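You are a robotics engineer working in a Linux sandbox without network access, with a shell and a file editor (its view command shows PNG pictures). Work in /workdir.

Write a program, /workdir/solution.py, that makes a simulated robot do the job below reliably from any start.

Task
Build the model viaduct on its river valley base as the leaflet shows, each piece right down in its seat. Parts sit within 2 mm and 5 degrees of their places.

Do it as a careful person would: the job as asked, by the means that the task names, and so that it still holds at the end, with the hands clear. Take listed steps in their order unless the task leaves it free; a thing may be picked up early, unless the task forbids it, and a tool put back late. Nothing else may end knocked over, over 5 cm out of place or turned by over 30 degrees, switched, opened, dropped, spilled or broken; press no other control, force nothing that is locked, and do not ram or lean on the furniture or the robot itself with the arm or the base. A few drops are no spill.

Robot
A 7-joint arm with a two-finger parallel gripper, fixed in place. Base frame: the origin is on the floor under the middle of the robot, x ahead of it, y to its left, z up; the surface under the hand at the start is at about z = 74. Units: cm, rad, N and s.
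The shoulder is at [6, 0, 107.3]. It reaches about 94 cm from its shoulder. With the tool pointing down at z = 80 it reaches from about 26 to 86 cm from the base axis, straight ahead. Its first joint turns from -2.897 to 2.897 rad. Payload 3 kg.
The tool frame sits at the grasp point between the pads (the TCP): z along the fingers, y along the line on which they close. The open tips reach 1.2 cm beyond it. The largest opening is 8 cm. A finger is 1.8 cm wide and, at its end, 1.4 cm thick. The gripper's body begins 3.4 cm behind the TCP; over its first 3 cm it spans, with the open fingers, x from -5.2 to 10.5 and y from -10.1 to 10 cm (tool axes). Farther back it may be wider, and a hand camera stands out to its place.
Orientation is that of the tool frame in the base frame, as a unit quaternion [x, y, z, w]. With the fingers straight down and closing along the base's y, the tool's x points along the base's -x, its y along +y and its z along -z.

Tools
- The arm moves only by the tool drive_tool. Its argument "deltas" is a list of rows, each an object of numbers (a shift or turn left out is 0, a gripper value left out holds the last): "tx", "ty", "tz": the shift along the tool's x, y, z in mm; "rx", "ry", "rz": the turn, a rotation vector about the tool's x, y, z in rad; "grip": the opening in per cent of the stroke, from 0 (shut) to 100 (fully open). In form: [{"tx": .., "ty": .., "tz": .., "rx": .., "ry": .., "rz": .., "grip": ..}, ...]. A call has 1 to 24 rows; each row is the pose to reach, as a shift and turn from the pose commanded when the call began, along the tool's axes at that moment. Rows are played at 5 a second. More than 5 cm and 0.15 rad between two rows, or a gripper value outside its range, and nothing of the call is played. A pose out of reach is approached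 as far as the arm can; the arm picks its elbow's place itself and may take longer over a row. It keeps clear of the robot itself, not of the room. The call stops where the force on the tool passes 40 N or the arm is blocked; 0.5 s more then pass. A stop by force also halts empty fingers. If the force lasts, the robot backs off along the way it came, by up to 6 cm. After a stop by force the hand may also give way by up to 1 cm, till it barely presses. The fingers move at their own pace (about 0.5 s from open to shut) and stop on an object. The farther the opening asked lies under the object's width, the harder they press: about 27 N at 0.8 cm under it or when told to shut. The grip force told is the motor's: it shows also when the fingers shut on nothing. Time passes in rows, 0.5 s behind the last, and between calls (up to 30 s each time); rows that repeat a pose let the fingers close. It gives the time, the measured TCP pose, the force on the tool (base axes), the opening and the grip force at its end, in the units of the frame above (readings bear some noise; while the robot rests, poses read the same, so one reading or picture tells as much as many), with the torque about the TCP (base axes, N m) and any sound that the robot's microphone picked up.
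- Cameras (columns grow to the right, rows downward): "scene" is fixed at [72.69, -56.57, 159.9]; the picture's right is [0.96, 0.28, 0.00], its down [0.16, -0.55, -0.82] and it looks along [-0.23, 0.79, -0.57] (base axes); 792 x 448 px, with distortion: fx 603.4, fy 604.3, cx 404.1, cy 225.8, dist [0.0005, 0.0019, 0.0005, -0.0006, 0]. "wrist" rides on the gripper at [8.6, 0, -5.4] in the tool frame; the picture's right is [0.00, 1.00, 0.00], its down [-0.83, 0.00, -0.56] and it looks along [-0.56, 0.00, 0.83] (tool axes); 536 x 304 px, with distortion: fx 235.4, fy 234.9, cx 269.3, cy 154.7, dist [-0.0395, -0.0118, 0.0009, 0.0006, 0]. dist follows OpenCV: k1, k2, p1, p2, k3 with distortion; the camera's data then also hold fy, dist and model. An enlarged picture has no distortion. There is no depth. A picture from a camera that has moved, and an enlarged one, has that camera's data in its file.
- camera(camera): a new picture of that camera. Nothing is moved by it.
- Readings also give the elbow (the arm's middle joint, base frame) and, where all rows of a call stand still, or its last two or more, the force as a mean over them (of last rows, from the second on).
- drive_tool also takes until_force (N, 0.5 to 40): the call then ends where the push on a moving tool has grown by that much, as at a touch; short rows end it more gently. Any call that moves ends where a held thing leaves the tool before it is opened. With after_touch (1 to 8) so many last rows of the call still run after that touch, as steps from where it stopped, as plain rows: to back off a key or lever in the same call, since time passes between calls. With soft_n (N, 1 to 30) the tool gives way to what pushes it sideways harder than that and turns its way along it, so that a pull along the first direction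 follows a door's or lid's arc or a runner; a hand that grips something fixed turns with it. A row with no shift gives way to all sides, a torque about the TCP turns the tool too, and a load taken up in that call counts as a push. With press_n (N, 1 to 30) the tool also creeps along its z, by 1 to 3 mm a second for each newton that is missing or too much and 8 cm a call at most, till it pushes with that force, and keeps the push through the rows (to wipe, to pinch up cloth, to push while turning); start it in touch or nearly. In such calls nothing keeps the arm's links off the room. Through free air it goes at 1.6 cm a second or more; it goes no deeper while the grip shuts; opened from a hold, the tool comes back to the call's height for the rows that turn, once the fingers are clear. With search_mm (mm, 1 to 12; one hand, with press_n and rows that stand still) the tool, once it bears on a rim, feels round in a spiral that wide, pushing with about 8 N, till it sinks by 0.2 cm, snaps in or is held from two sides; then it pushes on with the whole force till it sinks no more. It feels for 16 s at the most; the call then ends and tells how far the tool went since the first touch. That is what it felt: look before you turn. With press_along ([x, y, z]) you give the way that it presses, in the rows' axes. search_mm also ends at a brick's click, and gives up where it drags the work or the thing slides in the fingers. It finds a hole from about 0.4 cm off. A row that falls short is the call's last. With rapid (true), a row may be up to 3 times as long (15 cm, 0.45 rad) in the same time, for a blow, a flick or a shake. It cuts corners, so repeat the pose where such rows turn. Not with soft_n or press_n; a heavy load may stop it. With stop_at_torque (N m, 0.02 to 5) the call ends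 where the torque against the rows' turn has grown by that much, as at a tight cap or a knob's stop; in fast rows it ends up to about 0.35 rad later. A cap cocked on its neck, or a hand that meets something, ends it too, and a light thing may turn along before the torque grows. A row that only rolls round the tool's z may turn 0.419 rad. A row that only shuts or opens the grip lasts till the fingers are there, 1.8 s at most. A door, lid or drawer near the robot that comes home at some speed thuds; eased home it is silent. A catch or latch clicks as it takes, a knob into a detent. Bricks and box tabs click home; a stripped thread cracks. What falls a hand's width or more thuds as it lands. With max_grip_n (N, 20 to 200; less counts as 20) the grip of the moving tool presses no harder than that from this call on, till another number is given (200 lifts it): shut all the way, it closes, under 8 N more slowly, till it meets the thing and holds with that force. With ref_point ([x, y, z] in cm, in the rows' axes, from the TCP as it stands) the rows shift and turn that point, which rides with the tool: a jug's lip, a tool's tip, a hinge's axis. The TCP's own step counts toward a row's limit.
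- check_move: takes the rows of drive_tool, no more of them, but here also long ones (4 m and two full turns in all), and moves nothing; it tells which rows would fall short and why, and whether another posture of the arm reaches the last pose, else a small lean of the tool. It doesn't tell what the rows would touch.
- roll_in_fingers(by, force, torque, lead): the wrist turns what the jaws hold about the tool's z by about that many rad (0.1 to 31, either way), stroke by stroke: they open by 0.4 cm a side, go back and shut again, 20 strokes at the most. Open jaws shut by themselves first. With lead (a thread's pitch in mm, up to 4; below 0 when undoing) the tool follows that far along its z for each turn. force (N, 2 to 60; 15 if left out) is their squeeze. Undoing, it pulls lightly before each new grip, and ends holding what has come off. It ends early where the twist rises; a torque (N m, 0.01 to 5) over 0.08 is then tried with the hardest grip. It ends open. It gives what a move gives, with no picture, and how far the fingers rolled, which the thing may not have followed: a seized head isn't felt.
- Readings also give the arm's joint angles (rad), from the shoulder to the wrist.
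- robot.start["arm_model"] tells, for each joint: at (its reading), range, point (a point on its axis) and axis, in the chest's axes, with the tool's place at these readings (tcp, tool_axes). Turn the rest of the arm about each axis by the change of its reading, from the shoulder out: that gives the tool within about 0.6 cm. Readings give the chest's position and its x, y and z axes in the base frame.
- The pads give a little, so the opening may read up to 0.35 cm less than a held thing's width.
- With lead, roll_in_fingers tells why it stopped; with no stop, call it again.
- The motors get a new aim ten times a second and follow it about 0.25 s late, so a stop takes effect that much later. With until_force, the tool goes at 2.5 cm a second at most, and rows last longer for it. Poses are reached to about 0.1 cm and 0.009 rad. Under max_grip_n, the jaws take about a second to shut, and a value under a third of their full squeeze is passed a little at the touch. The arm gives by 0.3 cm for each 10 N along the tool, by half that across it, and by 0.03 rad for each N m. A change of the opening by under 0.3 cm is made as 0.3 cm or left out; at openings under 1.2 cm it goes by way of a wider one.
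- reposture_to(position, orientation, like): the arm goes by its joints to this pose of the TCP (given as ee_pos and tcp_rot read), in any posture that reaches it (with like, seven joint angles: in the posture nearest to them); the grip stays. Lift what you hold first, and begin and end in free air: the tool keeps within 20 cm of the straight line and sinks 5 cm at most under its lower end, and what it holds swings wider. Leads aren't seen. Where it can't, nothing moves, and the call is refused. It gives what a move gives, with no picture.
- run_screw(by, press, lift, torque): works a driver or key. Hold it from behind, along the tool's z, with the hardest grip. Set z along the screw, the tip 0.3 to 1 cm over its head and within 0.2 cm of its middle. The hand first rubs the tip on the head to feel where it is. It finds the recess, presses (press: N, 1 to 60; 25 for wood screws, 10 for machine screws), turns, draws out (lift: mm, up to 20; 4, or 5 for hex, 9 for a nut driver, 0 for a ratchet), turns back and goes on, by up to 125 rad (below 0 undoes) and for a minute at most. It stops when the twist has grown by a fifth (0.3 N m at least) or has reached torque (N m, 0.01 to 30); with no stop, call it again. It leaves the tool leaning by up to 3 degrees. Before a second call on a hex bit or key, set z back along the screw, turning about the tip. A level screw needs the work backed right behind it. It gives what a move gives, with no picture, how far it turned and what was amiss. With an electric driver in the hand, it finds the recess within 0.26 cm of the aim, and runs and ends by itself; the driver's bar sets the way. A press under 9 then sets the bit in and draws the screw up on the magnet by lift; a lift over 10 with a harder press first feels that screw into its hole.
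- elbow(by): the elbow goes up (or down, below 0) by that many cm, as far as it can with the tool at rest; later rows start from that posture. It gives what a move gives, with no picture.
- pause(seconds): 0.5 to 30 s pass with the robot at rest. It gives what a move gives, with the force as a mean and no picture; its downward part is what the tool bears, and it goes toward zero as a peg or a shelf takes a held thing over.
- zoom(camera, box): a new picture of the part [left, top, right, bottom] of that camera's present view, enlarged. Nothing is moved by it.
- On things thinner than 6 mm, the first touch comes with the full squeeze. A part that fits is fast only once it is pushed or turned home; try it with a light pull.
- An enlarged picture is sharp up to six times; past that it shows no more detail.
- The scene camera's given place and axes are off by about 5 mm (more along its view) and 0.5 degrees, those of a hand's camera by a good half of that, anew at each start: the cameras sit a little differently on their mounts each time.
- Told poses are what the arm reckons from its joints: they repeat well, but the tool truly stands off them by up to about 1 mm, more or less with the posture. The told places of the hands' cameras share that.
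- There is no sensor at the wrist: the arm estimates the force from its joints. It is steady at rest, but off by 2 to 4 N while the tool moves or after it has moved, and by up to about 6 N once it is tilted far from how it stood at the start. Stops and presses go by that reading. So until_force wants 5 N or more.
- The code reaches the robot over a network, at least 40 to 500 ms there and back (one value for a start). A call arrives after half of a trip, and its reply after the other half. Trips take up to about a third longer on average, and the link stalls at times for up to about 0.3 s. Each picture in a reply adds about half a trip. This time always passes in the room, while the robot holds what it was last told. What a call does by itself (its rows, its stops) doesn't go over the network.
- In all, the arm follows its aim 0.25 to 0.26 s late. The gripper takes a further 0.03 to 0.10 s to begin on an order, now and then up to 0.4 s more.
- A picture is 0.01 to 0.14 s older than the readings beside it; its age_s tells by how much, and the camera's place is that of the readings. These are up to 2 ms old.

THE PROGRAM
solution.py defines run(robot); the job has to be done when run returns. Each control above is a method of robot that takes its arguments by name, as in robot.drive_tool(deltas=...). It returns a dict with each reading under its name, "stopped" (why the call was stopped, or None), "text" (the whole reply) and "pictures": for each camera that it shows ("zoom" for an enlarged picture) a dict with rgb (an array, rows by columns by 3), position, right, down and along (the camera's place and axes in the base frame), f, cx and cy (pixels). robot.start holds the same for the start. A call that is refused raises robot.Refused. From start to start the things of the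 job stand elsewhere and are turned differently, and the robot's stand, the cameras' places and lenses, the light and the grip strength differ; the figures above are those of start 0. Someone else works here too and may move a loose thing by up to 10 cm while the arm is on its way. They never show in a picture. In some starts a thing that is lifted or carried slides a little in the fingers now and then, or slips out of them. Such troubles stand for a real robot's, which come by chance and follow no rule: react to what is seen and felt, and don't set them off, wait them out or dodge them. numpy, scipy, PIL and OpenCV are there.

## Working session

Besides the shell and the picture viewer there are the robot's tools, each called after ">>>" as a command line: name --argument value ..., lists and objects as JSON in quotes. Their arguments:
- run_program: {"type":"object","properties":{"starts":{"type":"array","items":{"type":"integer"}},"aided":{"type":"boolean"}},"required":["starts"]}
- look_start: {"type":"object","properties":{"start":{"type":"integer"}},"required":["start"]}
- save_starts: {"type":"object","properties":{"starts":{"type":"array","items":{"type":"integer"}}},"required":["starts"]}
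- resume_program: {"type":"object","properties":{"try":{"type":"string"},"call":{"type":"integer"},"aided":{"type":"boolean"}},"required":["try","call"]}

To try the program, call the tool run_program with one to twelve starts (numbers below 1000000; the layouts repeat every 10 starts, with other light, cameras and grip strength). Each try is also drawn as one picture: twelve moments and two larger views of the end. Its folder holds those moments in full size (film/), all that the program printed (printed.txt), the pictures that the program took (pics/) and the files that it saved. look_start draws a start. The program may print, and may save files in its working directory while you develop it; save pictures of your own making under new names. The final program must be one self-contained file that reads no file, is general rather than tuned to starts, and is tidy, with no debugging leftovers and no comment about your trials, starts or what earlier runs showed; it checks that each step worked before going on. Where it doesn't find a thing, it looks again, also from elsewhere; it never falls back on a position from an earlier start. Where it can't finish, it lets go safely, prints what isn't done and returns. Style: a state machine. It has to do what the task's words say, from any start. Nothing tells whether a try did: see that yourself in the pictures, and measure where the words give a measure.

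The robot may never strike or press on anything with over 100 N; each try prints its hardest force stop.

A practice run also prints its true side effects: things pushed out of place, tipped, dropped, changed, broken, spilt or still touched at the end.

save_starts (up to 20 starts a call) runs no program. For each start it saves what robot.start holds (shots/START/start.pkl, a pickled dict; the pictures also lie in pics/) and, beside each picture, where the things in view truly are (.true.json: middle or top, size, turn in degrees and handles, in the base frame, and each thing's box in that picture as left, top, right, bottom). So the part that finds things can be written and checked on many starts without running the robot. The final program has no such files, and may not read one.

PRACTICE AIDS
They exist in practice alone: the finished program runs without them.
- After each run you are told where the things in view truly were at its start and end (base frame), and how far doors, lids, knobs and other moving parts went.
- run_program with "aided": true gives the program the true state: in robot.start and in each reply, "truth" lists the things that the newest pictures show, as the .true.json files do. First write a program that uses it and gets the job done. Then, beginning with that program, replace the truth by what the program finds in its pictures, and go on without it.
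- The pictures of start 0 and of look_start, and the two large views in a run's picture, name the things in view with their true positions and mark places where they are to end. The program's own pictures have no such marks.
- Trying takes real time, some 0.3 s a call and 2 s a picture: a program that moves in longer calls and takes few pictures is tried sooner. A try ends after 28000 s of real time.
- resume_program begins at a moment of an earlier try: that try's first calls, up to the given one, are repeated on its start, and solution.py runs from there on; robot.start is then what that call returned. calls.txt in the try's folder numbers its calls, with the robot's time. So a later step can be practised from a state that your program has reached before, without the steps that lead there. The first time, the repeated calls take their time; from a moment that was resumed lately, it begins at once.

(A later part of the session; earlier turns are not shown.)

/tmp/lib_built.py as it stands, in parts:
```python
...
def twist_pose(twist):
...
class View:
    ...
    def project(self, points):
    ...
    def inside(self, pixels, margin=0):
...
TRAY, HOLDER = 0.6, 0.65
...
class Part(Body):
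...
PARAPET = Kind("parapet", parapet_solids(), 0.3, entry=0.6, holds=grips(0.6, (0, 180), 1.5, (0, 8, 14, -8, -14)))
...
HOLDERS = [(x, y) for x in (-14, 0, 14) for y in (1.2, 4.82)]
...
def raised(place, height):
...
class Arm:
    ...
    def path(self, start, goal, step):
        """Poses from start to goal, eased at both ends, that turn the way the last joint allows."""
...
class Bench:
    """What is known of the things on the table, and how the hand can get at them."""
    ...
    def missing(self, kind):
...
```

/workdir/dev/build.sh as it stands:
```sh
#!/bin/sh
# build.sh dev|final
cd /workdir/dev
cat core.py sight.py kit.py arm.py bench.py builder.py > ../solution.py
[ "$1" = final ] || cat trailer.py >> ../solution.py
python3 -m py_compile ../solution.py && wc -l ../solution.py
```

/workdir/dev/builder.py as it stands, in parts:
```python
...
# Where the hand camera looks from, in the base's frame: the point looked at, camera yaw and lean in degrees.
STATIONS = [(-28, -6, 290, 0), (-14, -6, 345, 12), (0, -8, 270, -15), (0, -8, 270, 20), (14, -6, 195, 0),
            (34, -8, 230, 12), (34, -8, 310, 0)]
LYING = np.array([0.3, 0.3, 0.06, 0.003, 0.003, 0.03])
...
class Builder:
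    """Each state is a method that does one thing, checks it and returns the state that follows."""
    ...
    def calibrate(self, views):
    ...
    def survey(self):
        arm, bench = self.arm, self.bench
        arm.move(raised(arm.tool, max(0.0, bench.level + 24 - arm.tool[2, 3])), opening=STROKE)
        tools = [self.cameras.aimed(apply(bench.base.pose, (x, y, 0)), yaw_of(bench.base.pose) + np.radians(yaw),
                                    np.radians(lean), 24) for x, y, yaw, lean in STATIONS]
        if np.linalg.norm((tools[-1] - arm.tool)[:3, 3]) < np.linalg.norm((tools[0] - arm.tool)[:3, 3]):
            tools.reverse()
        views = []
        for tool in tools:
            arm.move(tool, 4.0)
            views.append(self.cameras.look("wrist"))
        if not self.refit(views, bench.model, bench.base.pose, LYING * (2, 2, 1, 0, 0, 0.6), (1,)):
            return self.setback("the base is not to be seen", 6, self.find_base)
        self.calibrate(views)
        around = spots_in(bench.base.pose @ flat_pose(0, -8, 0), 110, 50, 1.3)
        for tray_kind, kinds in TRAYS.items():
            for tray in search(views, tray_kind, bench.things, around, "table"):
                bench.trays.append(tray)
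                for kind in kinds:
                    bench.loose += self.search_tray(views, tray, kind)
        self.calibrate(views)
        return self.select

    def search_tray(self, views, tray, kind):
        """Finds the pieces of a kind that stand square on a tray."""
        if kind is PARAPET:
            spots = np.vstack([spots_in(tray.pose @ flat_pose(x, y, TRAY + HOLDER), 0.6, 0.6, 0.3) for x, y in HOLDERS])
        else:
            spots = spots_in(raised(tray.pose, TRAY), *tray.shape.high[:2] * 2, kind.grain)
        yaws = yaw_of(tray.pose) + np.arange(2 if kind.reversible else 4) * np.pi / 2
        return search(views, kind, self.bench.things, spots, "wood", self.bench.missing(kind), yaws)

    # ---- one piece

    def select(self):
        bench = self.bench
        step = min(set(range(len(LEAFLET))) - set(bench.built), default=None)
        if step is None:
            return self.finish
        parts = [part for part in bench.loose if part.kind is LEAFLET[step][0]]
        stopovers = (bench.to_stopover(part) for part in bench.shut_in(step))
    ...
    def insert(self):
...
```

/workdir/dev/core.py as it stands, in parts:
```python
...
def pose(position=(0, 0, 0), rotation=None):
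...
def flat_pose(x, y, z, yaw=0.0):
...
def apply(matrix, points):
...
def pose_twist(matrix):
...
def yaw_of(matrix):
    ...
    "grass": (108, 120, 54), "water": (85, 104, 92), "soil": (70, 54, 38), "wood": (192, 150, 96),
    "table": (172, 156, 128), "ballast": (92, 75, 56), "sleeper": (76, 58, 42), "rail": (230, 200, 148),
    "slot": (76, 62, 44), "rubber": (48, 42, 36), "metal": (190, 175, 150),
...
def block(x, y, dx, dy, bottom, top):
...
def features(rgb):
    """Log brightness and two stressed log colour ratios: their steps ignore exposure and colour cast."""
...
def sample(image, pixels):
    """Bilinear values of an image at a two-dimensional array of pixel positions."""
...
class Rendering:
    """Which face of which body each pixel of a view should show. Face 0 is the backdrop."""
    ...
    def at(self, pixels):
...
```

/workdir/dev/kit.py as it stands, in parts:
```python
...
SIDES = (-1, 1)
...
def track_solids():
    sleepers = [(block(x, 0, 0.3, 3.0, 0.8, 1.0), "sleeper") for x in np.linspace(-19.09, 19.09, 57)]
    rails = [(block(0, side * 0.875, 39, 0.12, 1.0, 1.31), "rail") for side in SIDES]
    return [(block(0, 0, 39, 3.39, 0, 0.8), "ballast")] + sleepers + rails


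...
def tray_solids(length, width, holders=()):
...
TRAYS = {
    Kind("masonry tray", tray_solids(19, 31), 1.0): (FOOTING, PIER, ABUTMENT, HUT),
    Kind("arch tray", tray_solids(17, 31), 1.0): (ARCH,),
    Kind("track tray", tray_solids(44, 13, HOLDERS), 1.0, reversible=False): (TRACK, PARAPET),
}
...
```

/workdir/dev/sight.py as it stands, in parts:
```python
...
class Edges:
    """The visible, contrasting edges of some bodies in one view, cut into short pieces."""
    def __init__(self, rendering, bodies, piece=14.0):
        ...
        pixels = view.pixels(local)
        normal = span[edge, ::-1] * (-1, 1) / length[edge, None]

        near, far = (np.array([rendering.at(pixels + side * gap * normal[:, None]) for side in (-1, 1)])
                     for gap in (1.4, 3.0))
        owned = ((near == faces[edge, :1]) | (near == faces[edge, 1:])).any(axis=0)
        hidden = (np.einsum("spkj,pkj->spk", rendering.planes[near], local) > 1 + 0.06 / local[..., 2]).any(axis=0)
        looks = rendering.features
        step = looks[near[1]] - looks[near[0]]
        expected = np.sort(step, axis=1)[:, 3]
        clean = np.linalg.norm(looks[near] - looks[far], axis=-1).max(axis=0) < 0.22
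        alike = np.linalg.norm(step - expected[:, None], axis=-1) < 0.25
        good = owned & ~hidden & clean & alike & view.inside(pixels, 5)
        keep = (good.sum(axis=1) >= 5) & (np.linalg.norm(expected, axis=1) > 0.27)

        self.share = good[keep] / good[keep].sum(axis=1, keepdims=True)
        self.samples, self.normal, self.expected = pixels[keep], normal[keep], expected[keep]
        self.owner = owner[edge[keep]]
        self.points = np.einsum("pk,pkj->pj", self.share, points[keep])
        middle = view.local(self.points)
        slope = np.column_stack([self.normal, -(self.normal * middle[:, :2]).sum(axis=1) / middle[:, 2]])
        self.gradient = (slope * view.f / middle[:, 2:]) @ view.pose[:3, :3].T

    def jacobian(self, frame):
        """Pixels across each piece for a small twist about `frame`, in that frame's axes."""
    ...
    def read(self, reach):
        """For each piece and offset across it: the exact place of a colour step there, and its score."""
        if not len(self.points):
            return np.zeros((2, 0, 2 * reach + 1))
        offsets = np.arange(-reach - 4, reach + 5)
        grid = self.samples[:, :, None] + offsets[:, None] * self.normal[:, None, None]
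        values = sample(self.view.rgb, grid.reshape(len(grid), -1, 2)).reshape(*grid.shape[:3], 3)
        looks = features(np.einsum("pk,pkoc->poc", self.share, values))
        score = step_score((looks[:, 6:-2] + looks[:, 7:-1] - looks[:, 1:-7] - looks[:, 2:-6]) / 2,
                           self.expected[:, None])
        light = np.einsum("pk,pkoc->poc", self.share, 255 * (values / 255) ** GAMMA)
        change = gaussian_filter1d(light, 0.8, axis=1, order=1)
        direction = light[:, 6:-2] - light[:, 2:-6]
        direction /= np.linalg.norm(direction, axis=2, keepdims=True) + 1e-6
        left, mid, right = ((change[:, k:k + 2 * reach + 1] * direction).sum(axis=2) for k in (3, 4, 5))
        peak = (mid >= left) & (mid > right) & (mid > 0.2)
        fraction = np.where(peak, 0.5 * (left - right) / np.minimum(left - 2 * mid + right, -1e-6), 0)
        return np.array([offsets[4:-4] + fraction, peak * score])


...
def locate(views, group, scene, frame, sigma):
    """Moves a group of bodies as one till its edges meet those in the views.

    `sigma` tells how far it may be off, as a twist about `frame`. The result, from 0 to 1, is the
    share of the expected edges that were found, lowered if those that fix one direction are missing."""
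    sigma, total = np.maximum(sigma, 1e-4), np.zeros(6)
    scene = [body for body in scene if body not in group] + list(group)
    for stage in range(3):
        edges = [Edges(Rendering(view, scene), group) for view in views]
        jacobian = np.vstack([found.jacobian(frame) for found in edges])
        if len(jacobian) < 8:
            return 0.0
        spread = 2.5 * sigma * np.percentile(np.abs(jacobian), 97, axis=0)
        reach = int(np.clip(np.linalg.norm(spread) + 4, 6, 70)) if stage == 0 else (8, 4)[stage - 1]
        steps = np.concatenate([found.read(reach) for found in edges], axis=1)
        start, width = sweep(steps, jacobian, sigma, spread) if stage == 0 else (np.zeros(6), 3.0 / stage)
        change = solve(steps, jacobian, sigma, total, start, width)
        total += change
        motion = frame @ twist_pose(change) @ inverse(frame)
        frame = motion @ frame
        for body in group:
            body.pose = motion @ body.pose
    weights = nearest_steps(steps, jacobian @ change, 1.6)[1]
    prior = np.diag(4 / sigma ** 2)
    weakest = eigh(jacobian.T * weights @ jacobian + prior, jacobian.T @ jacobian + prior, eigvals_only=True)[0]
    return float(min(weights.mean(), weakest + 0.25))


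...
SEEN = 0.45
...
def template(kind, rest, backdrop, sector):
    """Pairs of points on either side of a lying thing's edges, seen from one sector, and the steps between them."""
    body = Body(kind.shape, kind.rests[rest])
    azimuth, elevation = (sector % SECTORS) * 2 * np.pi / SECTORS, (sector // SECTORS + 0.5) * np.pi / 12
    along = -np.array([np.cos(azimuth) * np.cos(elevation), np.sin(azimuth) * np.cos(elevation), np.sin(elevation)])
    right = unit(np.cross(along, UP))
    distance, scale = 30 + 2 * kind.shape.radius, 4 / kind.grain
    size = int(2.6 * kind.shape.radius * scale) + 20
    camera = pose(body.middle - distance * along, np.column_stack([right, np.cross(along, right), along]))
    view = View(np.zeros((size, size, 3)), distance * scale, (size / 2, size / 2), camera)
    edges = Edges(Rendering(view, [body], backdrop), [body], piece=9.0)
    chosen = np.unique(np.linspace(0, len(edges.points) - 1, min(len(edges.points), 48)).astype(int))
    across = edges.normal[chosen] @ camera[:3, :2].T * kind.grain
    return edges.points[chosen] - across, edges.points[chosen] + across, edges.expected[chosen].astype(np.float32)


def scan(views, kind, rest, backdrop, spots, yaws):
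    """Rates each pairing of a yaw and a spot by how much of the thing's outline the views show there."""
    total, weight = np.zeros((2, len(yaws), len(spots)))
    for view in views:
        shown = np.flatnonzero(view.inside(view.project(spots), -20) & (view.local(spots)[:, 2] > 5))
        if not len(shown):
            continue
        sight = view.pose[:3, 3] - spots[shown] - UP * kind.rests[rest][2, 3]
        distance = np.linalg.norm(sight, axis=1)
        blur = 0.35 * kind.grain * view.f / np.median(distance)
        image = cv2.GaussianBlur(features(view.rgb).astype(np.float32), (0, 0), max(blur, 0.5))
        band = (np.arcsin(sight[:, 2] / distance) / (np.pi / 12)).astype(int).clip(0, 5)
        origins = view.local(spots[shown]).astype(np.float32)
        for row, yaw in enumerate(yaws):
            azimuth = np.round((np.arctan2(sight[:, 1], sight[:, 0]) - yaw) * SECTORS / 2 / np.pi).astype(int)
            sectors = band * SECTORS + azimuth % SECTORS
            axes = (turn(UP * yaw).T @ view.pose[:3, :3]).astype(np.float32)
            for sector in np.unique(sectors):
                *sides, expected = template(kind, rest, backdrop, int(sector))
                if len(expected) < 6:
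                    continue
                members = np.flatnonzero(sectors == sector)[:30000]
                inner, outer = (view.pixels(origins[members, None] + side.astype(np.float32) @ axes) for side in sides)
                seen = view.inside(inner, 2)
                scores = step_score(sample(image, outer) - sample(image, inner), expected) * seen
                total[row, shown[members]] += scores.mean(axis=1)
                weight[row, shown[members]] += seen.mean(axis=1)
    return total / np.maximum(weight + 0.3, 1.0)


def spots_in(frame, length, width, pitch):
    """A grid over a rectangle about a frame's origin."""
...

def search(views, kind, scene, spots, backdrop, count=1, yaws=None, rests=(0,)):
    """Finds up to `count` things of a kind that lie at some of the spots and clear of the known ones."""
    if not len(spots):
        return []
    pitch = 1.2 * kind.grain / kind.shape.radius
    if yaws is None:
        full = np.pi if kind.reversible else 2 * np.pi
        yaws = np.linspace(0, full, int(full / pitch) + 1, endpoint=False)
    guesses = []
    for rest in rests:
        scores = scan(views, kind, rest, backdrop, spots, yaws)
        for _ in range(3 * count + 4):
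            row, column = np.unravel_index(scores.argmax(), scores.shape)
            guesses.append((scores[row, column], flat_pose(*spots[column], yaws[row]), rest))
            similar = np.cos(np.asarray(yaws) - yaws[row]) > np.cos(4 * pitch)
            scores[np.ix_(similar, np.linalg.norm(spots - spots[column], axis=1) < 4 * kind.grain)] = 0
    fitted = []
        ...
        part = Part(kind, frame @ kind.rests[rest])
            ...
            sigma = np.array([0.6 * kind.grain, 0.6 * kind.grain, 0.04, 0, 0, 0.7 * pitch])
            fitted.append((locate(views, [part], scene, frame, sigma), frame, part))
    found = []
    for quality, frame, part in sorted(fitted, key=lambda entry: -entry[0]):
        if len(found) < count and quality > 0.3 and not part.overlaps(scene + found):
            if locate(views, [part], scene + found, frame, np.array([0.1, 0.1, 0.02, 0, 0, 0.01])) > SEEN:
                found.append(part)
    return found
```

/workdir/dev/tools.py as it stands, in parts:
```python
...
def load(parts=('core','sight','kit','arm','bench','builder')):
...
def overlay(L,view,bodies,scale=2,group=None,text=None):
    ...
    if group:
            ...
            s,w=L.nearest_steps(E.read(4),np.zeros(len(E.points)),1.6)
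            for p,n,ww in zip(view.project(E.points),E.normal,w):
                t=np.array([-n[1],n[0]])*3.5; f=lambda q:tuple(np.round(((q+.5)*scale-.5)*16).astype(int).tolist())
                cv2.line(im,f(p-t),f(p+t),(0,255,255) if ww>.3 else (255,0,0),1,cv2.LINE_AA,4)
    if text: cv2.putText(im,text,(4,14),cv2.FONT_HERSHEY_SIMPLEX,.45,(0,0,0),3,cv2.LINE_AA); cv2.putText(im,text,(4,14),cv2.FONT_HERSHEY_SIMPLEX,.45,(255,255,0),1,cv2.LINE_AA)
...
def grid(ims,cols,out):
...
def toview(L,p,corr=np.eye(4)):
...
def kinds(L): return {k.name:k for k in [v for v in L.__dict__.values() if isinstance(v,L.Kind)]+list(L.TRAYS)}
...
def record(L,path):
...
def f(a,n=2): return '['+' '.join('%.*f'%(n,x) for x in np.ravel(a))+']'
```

View /tmp/o.jpg

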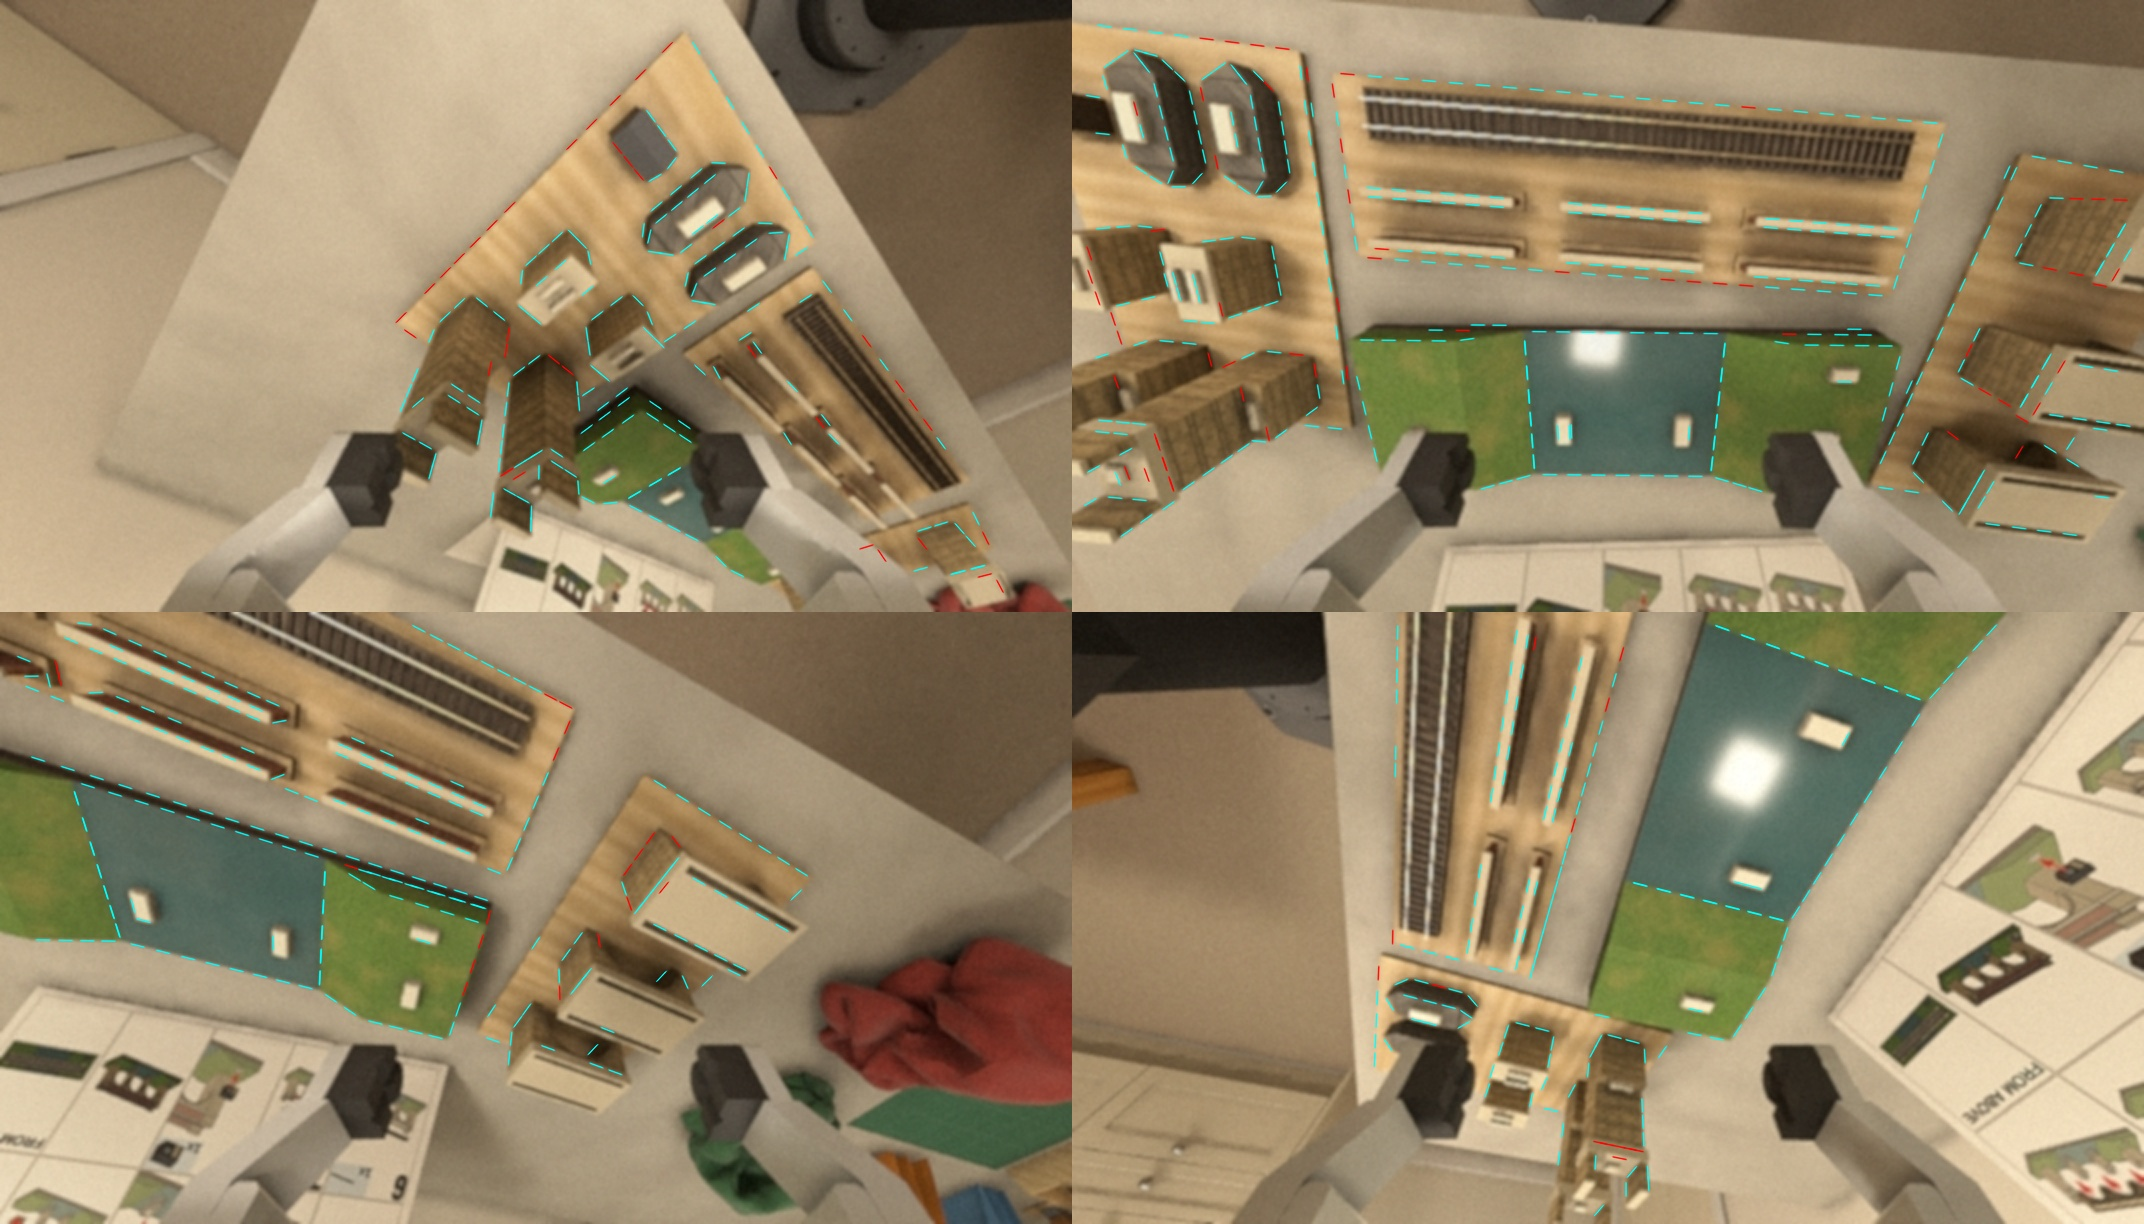

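```bash
cd /workdir; python3 - <<'EOF'
p='/workdir/dev/kit.py'; s=open(p).read()
s=s.replace('''    sleepers = [(block(x, 0, 0.3, 3.0, 0.8, 1.0), "sleeper") for x in np.linspace(-19.09, 19.09, 57)]
    rails = [(block(0, side * 0.875, 39, 0.12, 1.0, 1.31), "rail") for side in SIDES]
    return [(block(0, 0, 39, 3.39, 0, 0.8), "ballast")] + sleepers + rails
''','''    rails = [(block(0, side * 0.875, 39, 0.12, 1.0, 1.31), "rail") for side in SIDES]
    return [(block(0, 0, 39, 3.39, 0, 0.8), "ballast"), (block(0, 0, 38.5, 3.0, 0.8, 1.0), "ballast")] + rails
''')
s=s.replace("tray_solids(19, 31), 1.0)","tray_solids(19, 31), 1.2)").replace("tray_solids(17, 31), 1.0)","tray_solids(17, 31), 1.2)").replace("HOLDERS), 1.0,","HOLDERS), 1.2,")
open(p,'w').write(s)
p='/workdir/dev/core.py'; s=open(p).read()
s=s.replace('''"ballast": (92, 75, 56), "sleeper": (76, 58, 42), "rail"''','''"ballast": (86, 68, 50), "rail"''')
open(p,'w').write(s)
p='/workdir/dev/sight.py'; s=open(p).read()
old=s[s.index('    edges = Edges(Rendering(view, [body], backdrop), [body], piece=9.0)'):s.index('def scan(')]
s=s.replace(old,'''    rendering = Rendering(view, [body], backdrop)
    image = cv2.GaussianBlur(rendering.features[rendering.labels].astype(np.float32), (0, 0), 1.4)
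    slopes = np.stack([cv2.Sobel(image, cv2.CV_32F, 1, 0), cv2.Sobel(image, cv2.CV_32F, 0, 1)], axis=-2)
    strength = np.linalg.norm(slopes, axis=(2, 3)) * (rendering.labels > 0)
    pixels = []
    while len(pixels) < 48 and strength.max() > 0.5:
        pixels.append(np.unravel_index(strength.argmax(), strength.shape)[::-1])
        cv2.circle(strength, tuple(map(int, pixels[-1])), max(4, size // 22), 0, -1)
    pixels = np.array(pixels, int).reshape(-1, 2)
    normal = np.linalg.svd(slopes[pixels[:, 1], pixels[:, 0]])[0][..., 0]
    inner, outer = (sample(image, (pixels + side * 4 * normal)[None])[0] for side in (-1, 1))
    rays = view.rays(pixels.astype(float))
    depth = 1 / np.einsum("ij,ij->i", rays, rendering.planes[rendering.at(pixels)])
    points = apply(camera, rays * depth.clip(30, 30 + 4 * kind.shape.radius)[:, None])
    across = normal @ camera[:3, :2].T * kind.grain
    clear = np.linalg.norm(outer - inner, axis=1) > 0.27
    return (points - across)[clear], (points + across)[clear], (outer - inner)[clear]


''')
s=s.replace("def search(views, kind, scene, spots, backdrop, count=1, yaws=None, rests=(0,)):","def search(views, kind, scene, spots, backdrop, count=1, yaws=None, rests=(0,), least=SEEN):")
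s=s.replace("quality > 0.3 and not","quality > 0.6 * least and not").replace("0, 0, 0.01])) > SEEN:","0, 0, 0.01])) > least:")
open(p,'w').write(s)
p='/workdir/dev/builder.py'; s=open(p).read()
s=s.replace('''            for tray in search(views, tray_kind, bench.things, around, "table"):
                bench.trays.append(tray)
                for kind in kinds:
                    bench.loose += self.search_tray(views, tray, kind)
''','''            for tray in search(views, tray_kind, bench.things, around, "table", 3, least=0.15):
                bench.trays.append(tray)
                for kind in kinds:
                    bench.loose += self.search_tray(views, tray, kind)
                if any(part.kind in kinds for part in bench.loose):
                    break
                bench.trays.pop()
''')
s=s.replace('''(0, -8, 270, -15), (0, -8, 270, 20), (14, -6, 195, 0),
            (34''','''(0, -10, 270, -15), (14, -6, 195, 0),
            (34''')
s=s.replace("110, 50, 1.3)","110, 50, 1.5)")
open(p,'w').write(s)
EOF
cat > /tmp/t4.py <<'EOF'
import sys,time,pickle,json,glob; sys.path.insert(0,'/workdir/dev')
from tools import *
L=load(); K=kinds(L)
for run in sys.argv[1:]:
    views,scene,group,r=record(L,sorted(glob.glob(f'/workdir/runs/{run}/dbg/*_cal.pkl'))[-1])
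    b=L.Builder.__new__(L.Builder); b.bench=L.Bench(None); b.bench.base=scene[0]; bench=b.bench
    around=L.spots_in(bench.base.pose@L.flat_pose(0,-8,0),110,50,1.5)
    for tk,ks in L.TRAYS.items():
        t=time.time(); c=L.search(views,tk,bench.things,around,'table',3,least=.15)
        print(tk.name,'%.1fs'%(time.time()-t),[(f(p.pose[:2,3]),round(np.degrees(L.yaw_of(p.pose)),1),round(L.locate(views,[p],bench.things,p.pose,np.array([.1,.1,.02,0,0,.01])),2)) for p in c])
        for tray in c:
            bench.trays.append(tray)
            for k in ks:
                t=time.time(); ps=b.search_tray(views,tray,k); bench.loose+=ps
                print('   ',k.name,'%.1fs'%(time.time()-t),' '.join(f(p.pose[:3,3])+'%.1f q%.2f'%(np.degrees(L.yaw_of(p.pose)),L.locate(views,[p],bench.things,p.pose,np.array([.1,.1,.02,0,0,.01]))) for p in ps))
            if any(p.kind in ks for p in bench.loose): break
            bench.trays.pop()
    c,rise=L.calibrate(views,bench.things,r['known']); print(f(L.pose_twist(r['known']@c),4),rise)
EOF
python3 /tmp/t4.py 007_start6; python3 /tmp/t2.py 2>&1 | sed 's/np.float64//g'
```

```text
masonry tray 4.2s [('[61.13 27.10]', np.float64(133.0), 0.3), ('[13.93 79.85]', np.float64(130.3), 0.26), ('[51.15 17.85]', np.float64(132.9), 0.21)]
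    pier footing 1.4s [54.06 20.28 74.52]132.9 q0.72 [49.84 24.82 74.52]132.9 q0.71
    pier 1.6s [58.76 30.36 74.50]132.7 q0.69 [64.19 24.50 74.50]133.1 q0.70
    abutment 2.3s [65.97 37.29 74.51]-47.1 q0.72 [72.24 30.58 74.49]-47.4 q0.72
    hut 1.1s [58.41 15.59 74.50]-47.6 q0.75
arch tray 5.7s [('[14.58 79.08]', np.float64(130.3), 0.33), ('[34.85 39.90]', np.float64(45.1), 0.25), ('[60.66 17.32]', np.float64(42.8), 0.24)]
    arch 3.8s [22.48 85.79 74.50]130.2 q0.58 [6.62 72.33 74.53]130.3 q0.57 [14.56 79.04 74.52]130.1 q0.54
track tray 11.2s [('[31.70 45.91]', np.float64(-45.1), 0.41), ('[31.70 45.92]', np.float64(134.9), 0.41), ('[35.93 41.68]', np.float64(135.0), 0.33)]
    track 2.2s [32.44 39.64 74.49]-44.8 q0.77
    parapet 2.9s [45.03 39.41 75.14]-45.3 q0.75 [25.23 59.25 75.14]-45.0 q0.76 [32.60 46.79 75.15]-45.0 q0.75 [35.13 49.34 75.15]-44.9 q0.72 [42.50 36.88 75.15]-45.0 q0.69 [22.70 56.69 75.15]-44.9 q0.72
[0.0661 -0.1019 -0.1350 0.0006 -0.0035 -0.0015] 0.049060449172068345
0 [ 21.9  44.3 108.2] 3406 [('scene', [([-0.4, -1.0], (0.7))], 2.0), ('wrist', [([-0.1, -0.5], (0.1))], 1.7), ('both', [([-0.0, -0.6], (-0.0))], 3.3)]
1 [ 38.8  34.4 100. ] 3307 [('scene', [([0.7, -0.3], (-0.1))], 1.8), ('wrist', [([0.0, -0.1], (-0.9))], 1.5), ('both', [([0.0, -0.1], (-1.0))], 3.3)]
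2 [ 1.2 42.9 99.1] 3530 [('scene', [([-0.2, -0.4], (0.2))], 1.5), ('wrist', [([-0.1, -0.0], (0.2))], 1.4), ('both', [([-0.1, -0.2], (0.3))], 2.8)]
3 [ 18.9  36.2 105.4] 3648 [('scene', [([0.5, -0.9], (-0.5))], 1.8), ('wrist', [([-0.1, 0.3], (-1.0))], 1.6), ('both', [([0.7, -0.7], (-1.0))], 3.3)]
4 [28.8 43.  99.4] 3321 [('scene', [([-0.5, 1.0], (-0.1))], 1.7), ('wrist', [([0.5, 0.3], (-0.3))], 1.5), ('both', [([0.5, 0.3], (-0.3))], 3.2)]
5 [ -1.9  49.1 103.1] 3360 [('scene', [([0.7, -1.3], (0.6))], 1.7), ('wrist', [([0.6, -0.3], (0.6))], 1.3), ('both', [], 2.9)]
6 [ 54.    7.  103.9] 3395 [('scene', [([0.1, -0.3], (-0.1))], 1.5), ('wrist', [], 1.2), ('both', [([0.1, -0.2], (0.1))], 2.6)]
7 [ 37.4  41.7 105. ] 3158 [('scene', [([0.4, -0.5], (0.2))], 1.4), ('wrist', [([0.4, -0.2], (0.2))], 1.4), ('both', [([0.4, -0.2], (0.2))], 2.9)]
8 [ 37.4  30.6 105.1] 3458 [('scene', [([0.2, 0.2], (0.1))], 1.9), ('wrist', [([-0.3, 0.1], (0.1))], 1.5), ('both', [([-0.2, 0.1], (0.1))], 3.3)]
9 [ 40.4   6.5 103.8] 3753 [('scene', [([-0.6, 1.2], (-0.1))], 2.0), ('wrist', [], 1.5), ('both', [([-0.7, 1.2], (-0.4))], 3.6)]
```

```bash
cd /workdir; python3 - <<'EOF'
p='/workdir/dev/sight.py'; s=open(p).read()
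s=s.replace('''        step = looks[near[1]] - looks[near[0]]
''','''        step = (looks[near[1]] + looks[far[1]] - looks[near[0]] - looks[far[0]]) / 2
''')
s=s.replace("good = owned & ~hidden & clean & alike & view.inside(pixels, 5)","good = owned & ~hidden & alike & view.inside(pixels, 5)")
s=s.replace('''        self.owner = owner[edge[keep]]
''','''        self.owner = owner[edge[keep]]
        self.trust = np.where((good & clean).sum(axis=1) >= 5, 1.0, 0.25)[keep]
''')
s=s.replace("return np.array([offsets[4:-4] + fraction, peak * score])","return np.array([offsets[4:-4] + fraction, peak * score * self.trust[:, None]])")
s=s.replace('''    prior = np.diag(4 / sigma ** 2)
    weakest = eigh(jacobian.T * weights @ jacobian + prior, jacobian.T @ jacobian + prior, eigvals_only=True)[0]
    return float(min(weights.mean(), weakest + 0.25))''','''    trust = np.concatenate([found.trust for found in edges])
    found, expected = (jacobian.T * share @ jacobian + np.diag(2 / sigma ** 2) for share in (weights, trust))
    return float(min(weights.sum() / trust.sum(), eigh(found, expected, eigvals_only=True)[0] + 0.25))''')
s=s.replace('''            fitted.append((locate(views, [part], scene, frame, sigma), frame, part))
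    found = []
    for quality, frame, part in sorted(fitted, key=lambda entry: -entry[0]):''','''            fitted.append((score, locate(views, [part], scene, frame, sigma), frame, part))
    found = []
    for _, quality, frame, part in sorted(fitted, key=lambda entry: -entry[0] - entry[1]):''')
open(p,'w').write(s)
p='/workdir/dev/builder.py'; s=open(p).read()
a=s.index("        for tray_kind, kinds in TRAYS.items():\n            for tray in search"); b=s.index("    # ---- one piece")
s=s[:a]+'''        for tray_kind, kinds in TRAYS.items():
            best = []
            for tray in search(views, tray_kind, bench.things, around, "table", 3, least=0.15):
                best = max(best, self.search_tray(views, tray), key=len)
                if len(best) > sum(map(bench.missing, kinds)):
                    break
            if len(best) > 1:
                bench.trays.append(best[0])
                bench.loose += best[1:]
        self.calibrate(views)
        return self.select

    def search_tray(self, views, tray):
        """The tray, followed by the pieces that stand square on it."""
        found = [tray]
        for kind in TRAYS[tray.kind]:
            if kind is PARAPET:
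                spots = apply(tray.pose, [(x, y, TRAY + HOLDER) for x, y in HOLDERS])
            else:
                spots = spots_in(raised(tray.pose, TRAY), *tray.shape.high[:2] * 2, kind.grain)
            yaws = yaw_of(tray.pose) + np.arange(2 if kind.reversible else 4) * np.pi / 2
            found += search(views, kind, self.bench.things + found, spots, "wood", self.bench.missing(kind), yaws)
        return found

'''+s[b:]
open(p,'w').write(s)
p='/workdir/dev/tools.py'; s=open(p).read()
s=s.replace("for p,n,ww in zip(view.project(E.points),E.normal,w):","for p,n,ww,tr in zip(view.project(E.points),E.normal,w/E.trust,E.trust):").replace("(0,255,255) if ww>.3 else (255,0,0)","((0,255,255) if tr==1 else (0,255,0)) if ww>.3 else ((255,0,0) if tr==1 else (255,0,255))")
open(p,'w').write(s)
EOF
cat > /tmp/t4.py <<'EOF'
import sys,time,pickle,json,glob; sys.path.insert(0,'/workdir/dev')
from tools import *
L=load(); K=kinds(L)
for run in sys.argv[1:]:
    views,scene,group,r=record(L,sorted(glob.glob(f'/workdir/runs/{run}/dbg/*_cal.pkl'))[-1])
    b=L.Builder.__new__(L.Builder); b.bench=L.Bench(None); b.bench.base=scene[0]; bench=b.bench
    around=L.spots_in(bench.base.pose@L.flat_pose(0,-8,0),110,50,1.5)
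    for tk,ks in L.TRAYS.items():
        t=time.time(); c=L.search(views,tk,bench.things,around,'table',3,least=.15)
        print(tk.name,'%.1fs'%(time.time()-t),[(f(p.pose[:2,3]),f(np.degrees(L.yaw_of(p.pose)),1),round(L.locate(views,[p],bench.things,p.pose,np.array([.1,.1,.02,0,0,.01])),2)) for p in c])
        best=[]
        for tray in c:
            t=time.time(); ps=b.search_tray(views,tray); best=max(best,ps,key=len)
            print('   %.1fs'%(time.time()-t),' '.join(p.kind.name[:4]+f(p.pose[:3,3])+'%.1f q%.2f'%(np.degrees(L.yaw_of(p.pose)),L.locate(views,[p],bench.things+ps,p.pose,np.array([.1,.1,.02,0,0,.01]))) for p in ps[1:]))
            if len(best)>sum(map(bench.missing,ks)): break
        bench.trays.append(best[0]); bench.loose+=best[1:]
    c,rise=L.calibrate(views,bench.things,r['known']); print(f(L.pose_twist(r['known']@c),4),rise)
EOF
python3 /tmp/t4.py 007_start6
```

```text
masonry tray 4.1s [('[61.11 27.12]', '[133.0]', 0.33), ('[13.95 79.84]', '[130.3]', 0.29), ('[5.51 80.53]', '[40.3]', 0.25)]
   5.8s pier[49.85 24.82 74.52]132.8 q0.70 pier[54.06 20.28 74.52]132.9 q0.72 pier[58.76 30.36 74.50]132.7 q0.67 pier[64.19 24.49 74.50]133.0 q0.68 abut[65.96 37.29 74.51]-47.2 q0.70 abut[72.24 30.58 74.49]-47.3 q0.69 hut[58.41 15.59 74.50]-47.5 q0.69
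arch tray 5.4s [('[14.59 79.08]', '[130.3]', 0.35), ('[9.40 74.67]', '[130.4]', 0.21), ('[60.66 17.32]', '[42.8]', 0.25)]
   3.8s arch[6.63 72.32 74.53]130.3 q0.55 arch[22.48 85.79 74.51]130.2 q0.54 arch[14.56 79.04 74.52]130.1 q0.52
track tray 10.3s [('[31.70 45.92]', '[134.9]', 0.41), ('[31.70 45.90]', '[-45.2]', 0.42), ('[35.93 41.68]', '[134.9]', 0.34)]
   2.3s trac[28.90 43.09 74.51]135.0 q0.48
   6.0s para[32.61 46.79 75.16]-44.9 q0.72 para[35.13 49.33 75.15]-44.9 q0.71 para[45.04 39.41 75.15]-45.3 q0.72 para[22.71 56.69 75.15]-44.9 q0.71 para[25.23 59.24 75.14]-45.0 q0.72 para[42.50 36.88 75.16]-45.0 q0.68
   1.7s trac[28.86 43.09 74.52]135.0 q0.46
[0.0653 -0.0993 -0.1387 0.0006 -0.0034 -0.0015] 0.052146078411425
```

```bash
cd /workdir; cat > /tmp/t3.py <<'EOF'
import sys,time,pickle,json; sys.path.insert(0,'/workdir/dev')
from tools import *
L=load(); K=kinds(L)
views,scene,group,r=record(L,'/workdir/runs/007_start6/dbg/003_cal.pkl')
tr=[L.Part(K['track tray'],L.flat_pose(31.7,45.9,73.92,np.radians(-45)))]
t=L.Part(K['track'],L.flat_pose(28.9,43.09,74.51,np.radians(-45)))
ims=[overlay(L,views[i],scene+tr+[t],3,[t]) for i in (4,2,6,3)]
log=pickle.load(open('/workdir/runs/005_start6/log.pkl','rb'))
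corr=L.twist_pose(np.array([0.064,-0.100,-0.139,-0.0004,-0.0041,-0.0017]))
t2=L.Part(K['track'],L.flat_pose(28.98,43.1,74.6,np.radians(-45.08)))
o=[ims[0][60:330,380:1380],ims[1][0:600,400:700].transpose(1,0,2),ims[2][0:400,300:900]]
o+=[overlay(L,toview(L,log[i][1],corr),[t2],2,[t2]) for i in (42,44,46)]
grid(o,2,'/tmp/o.jpg')
EOF
python3 /tmp/t3.py
```

```text
(no output)
```

View /tmp/o.jpg

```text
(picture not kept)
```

```bash
cd /workdir; python3 - <<'EOF'
p='/workdir/dev/kit.py'; s=open(p).read()
s=s.replace('''0.12, 1.0, 1.31), "rail")''','''0.13, 1.24, 1.31), "rail")''')
s=s.replace('''"ballast"), (block(0, 0, 38.5, 3.0, 0.8, 1.0), "ballast")] + rails''','''"ballast")] + rails''')
open(p,'w').write(s)
EOF
python3 /tmp/t4.py 007_start6 | tail -5; echo '{"overlay":1,"record":1,"stop_built":6,"joints":1}' > dev/cfg.json; dev/build.sh dev
```

```text
   4.0s arch[6.63 72.32 74.53]130.3 q0.55 arch[22.48 85.79 74.51]130.2 q0.54 arch[14.56 79.04 74.52]130.1 q0.52
track tray 10.7s [('[31.70 45.92]', '[134.9]', 0.41), ('[31.70 45.90]', '[-45.2]', 0.42), ('[35.93 41.68]', '[134.9]', 0.34)]
   2.4s trac[28.91 43.12 74.51]135.0 q0.59
   4.9s trac[28.91 43.13 74.51]-45.0 q0.59 para[32.61 46.79 75.16]-44.9 q0.72 para[35.13 49.33 75.15]-44.9 q0.71 para[45.04 39.41 75.15]-45.3 q0.72 para[22.71 56.69 75.15]-44.9 q0.71 para[25.23 59.24 75.14]-45.0 q0.72 para[42.50 36.88 75.16]-45.0 q0.68
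[0.0652 -0.1061 -0.1319 0.0005 -0.0034 -0.0015] 0.0450972325017629
1279 ../solution.py
```

>>> run_program --starts '[6]'

```text
start 6: the program ran to its end; ended at 163 s after 80 calls; force stops 0; side effects: via pier0 is still touched; picture: runs/008_start6/film.png
truly, at the start (base frame, cm): river valley base middle [44.6, 59.4, 76.2], turned -41.0 degrees; pier footing middle [49.9, 24.9, 76.1], turned -47.0 degrees; viaduct pier middle [58.8, 30.4, 77.6], turned -47.0 degrees; viaduct abutment middle [65.6, 37.8, 81.9], turned -47.0 degrees; pier footing middle [54.1, 20.3, 76.1], turned -47.0 degrees; viaduct pier middle [64.3, 24.5, 77.6], turned -47.0 degrees; viaduct abutment middle [71.9, 31.1, 81.9], turned -47.0 degrees; viaduct arch middle [6.7, 72.3, 77.9], turned -50.0 degrees; viaduct arch middle [14.6, 79.0, 77.9], turned -50.0 degrees; viaduct arch middle [22.6, 85.8, 77.9], turned -50.0 degrees; ballasted track middle [29.0, 43.1, 75.2], turned -45.0 degrees; brick parapet middle [22.8, 56.7, 76.0], turned -45.0 degrees; brick parapet middle [32.7, 46.8, 76.0], turned -45.0 degrees; brick parapet middle [42.6, 36.9, 76.0], turned -45.0 degrees; brick parapet middle [25.3, 59.3, 76.0], turned -45.0 degrees; brick parapet middle [35.2, 49.4, 76.0], turned -45.0 degrees
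truly, at the end (base frame, cm): river valley base middle [44.6, 59.4, 76.2], turned -41.0 degrees; pier footing middle [41.9, 64.5, 76.9], turned -42.0 degrees; viaduct pier middle [41.8, 64.5, 83.1], turned -41.0 degrees; viaduct abutment middle [65.6, 37.8, 81.9], turned -47.0 degrees; pier footing middle [50.0, 57.4, 76.9], turned -41.0 degrees; viaduct pier middle [64.3, 24.5, 77.6], turned -47.0 degrees; viaduct abutment middle [71.9, 31.1, 81.9], turned -47.0 degrees; viaduct arch middle [6.7, 72.3, 77.9], turned -50.0 degrees; viaduct arch middle [14.6, 79.0, 77.9], turned -50.0 degrees; viaduct arch middle [22.6, 85.8, 77.9], turned -50.0 degrees; ballasted track middle [29.0, 43.1, 75.2], turned -45.0 degrees; brick parapet middle [22.8, 56.7, 76.0], turned -45.0 degrees; brick parapet middle [32.7, 46.8, 76.0], turned -45.0 degrees; brick parapet middle [42.6, 36.9, 76.0], turned -45.0 degrees; brick parapet middle [25.3, 59.3, 76.0], turned -45.0 degrees; brick parapet middle [35.2, 49.4, 76.0], turned -45.0 degrees
Giving up: the pier cannot be brought to its seat.
Not done: 2 x pier, 2 x abutment, 3 x arch, 1 x track, 6 x parapet, 1 x hut
built 2 calls 80 clock 163 real 256 2:the pier cannot be brought to its seat; 2:the pier cannot be brought to its seat; 2:the pier cannot be brought to its seat; 2:the pier cannot be brought to its seat
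```

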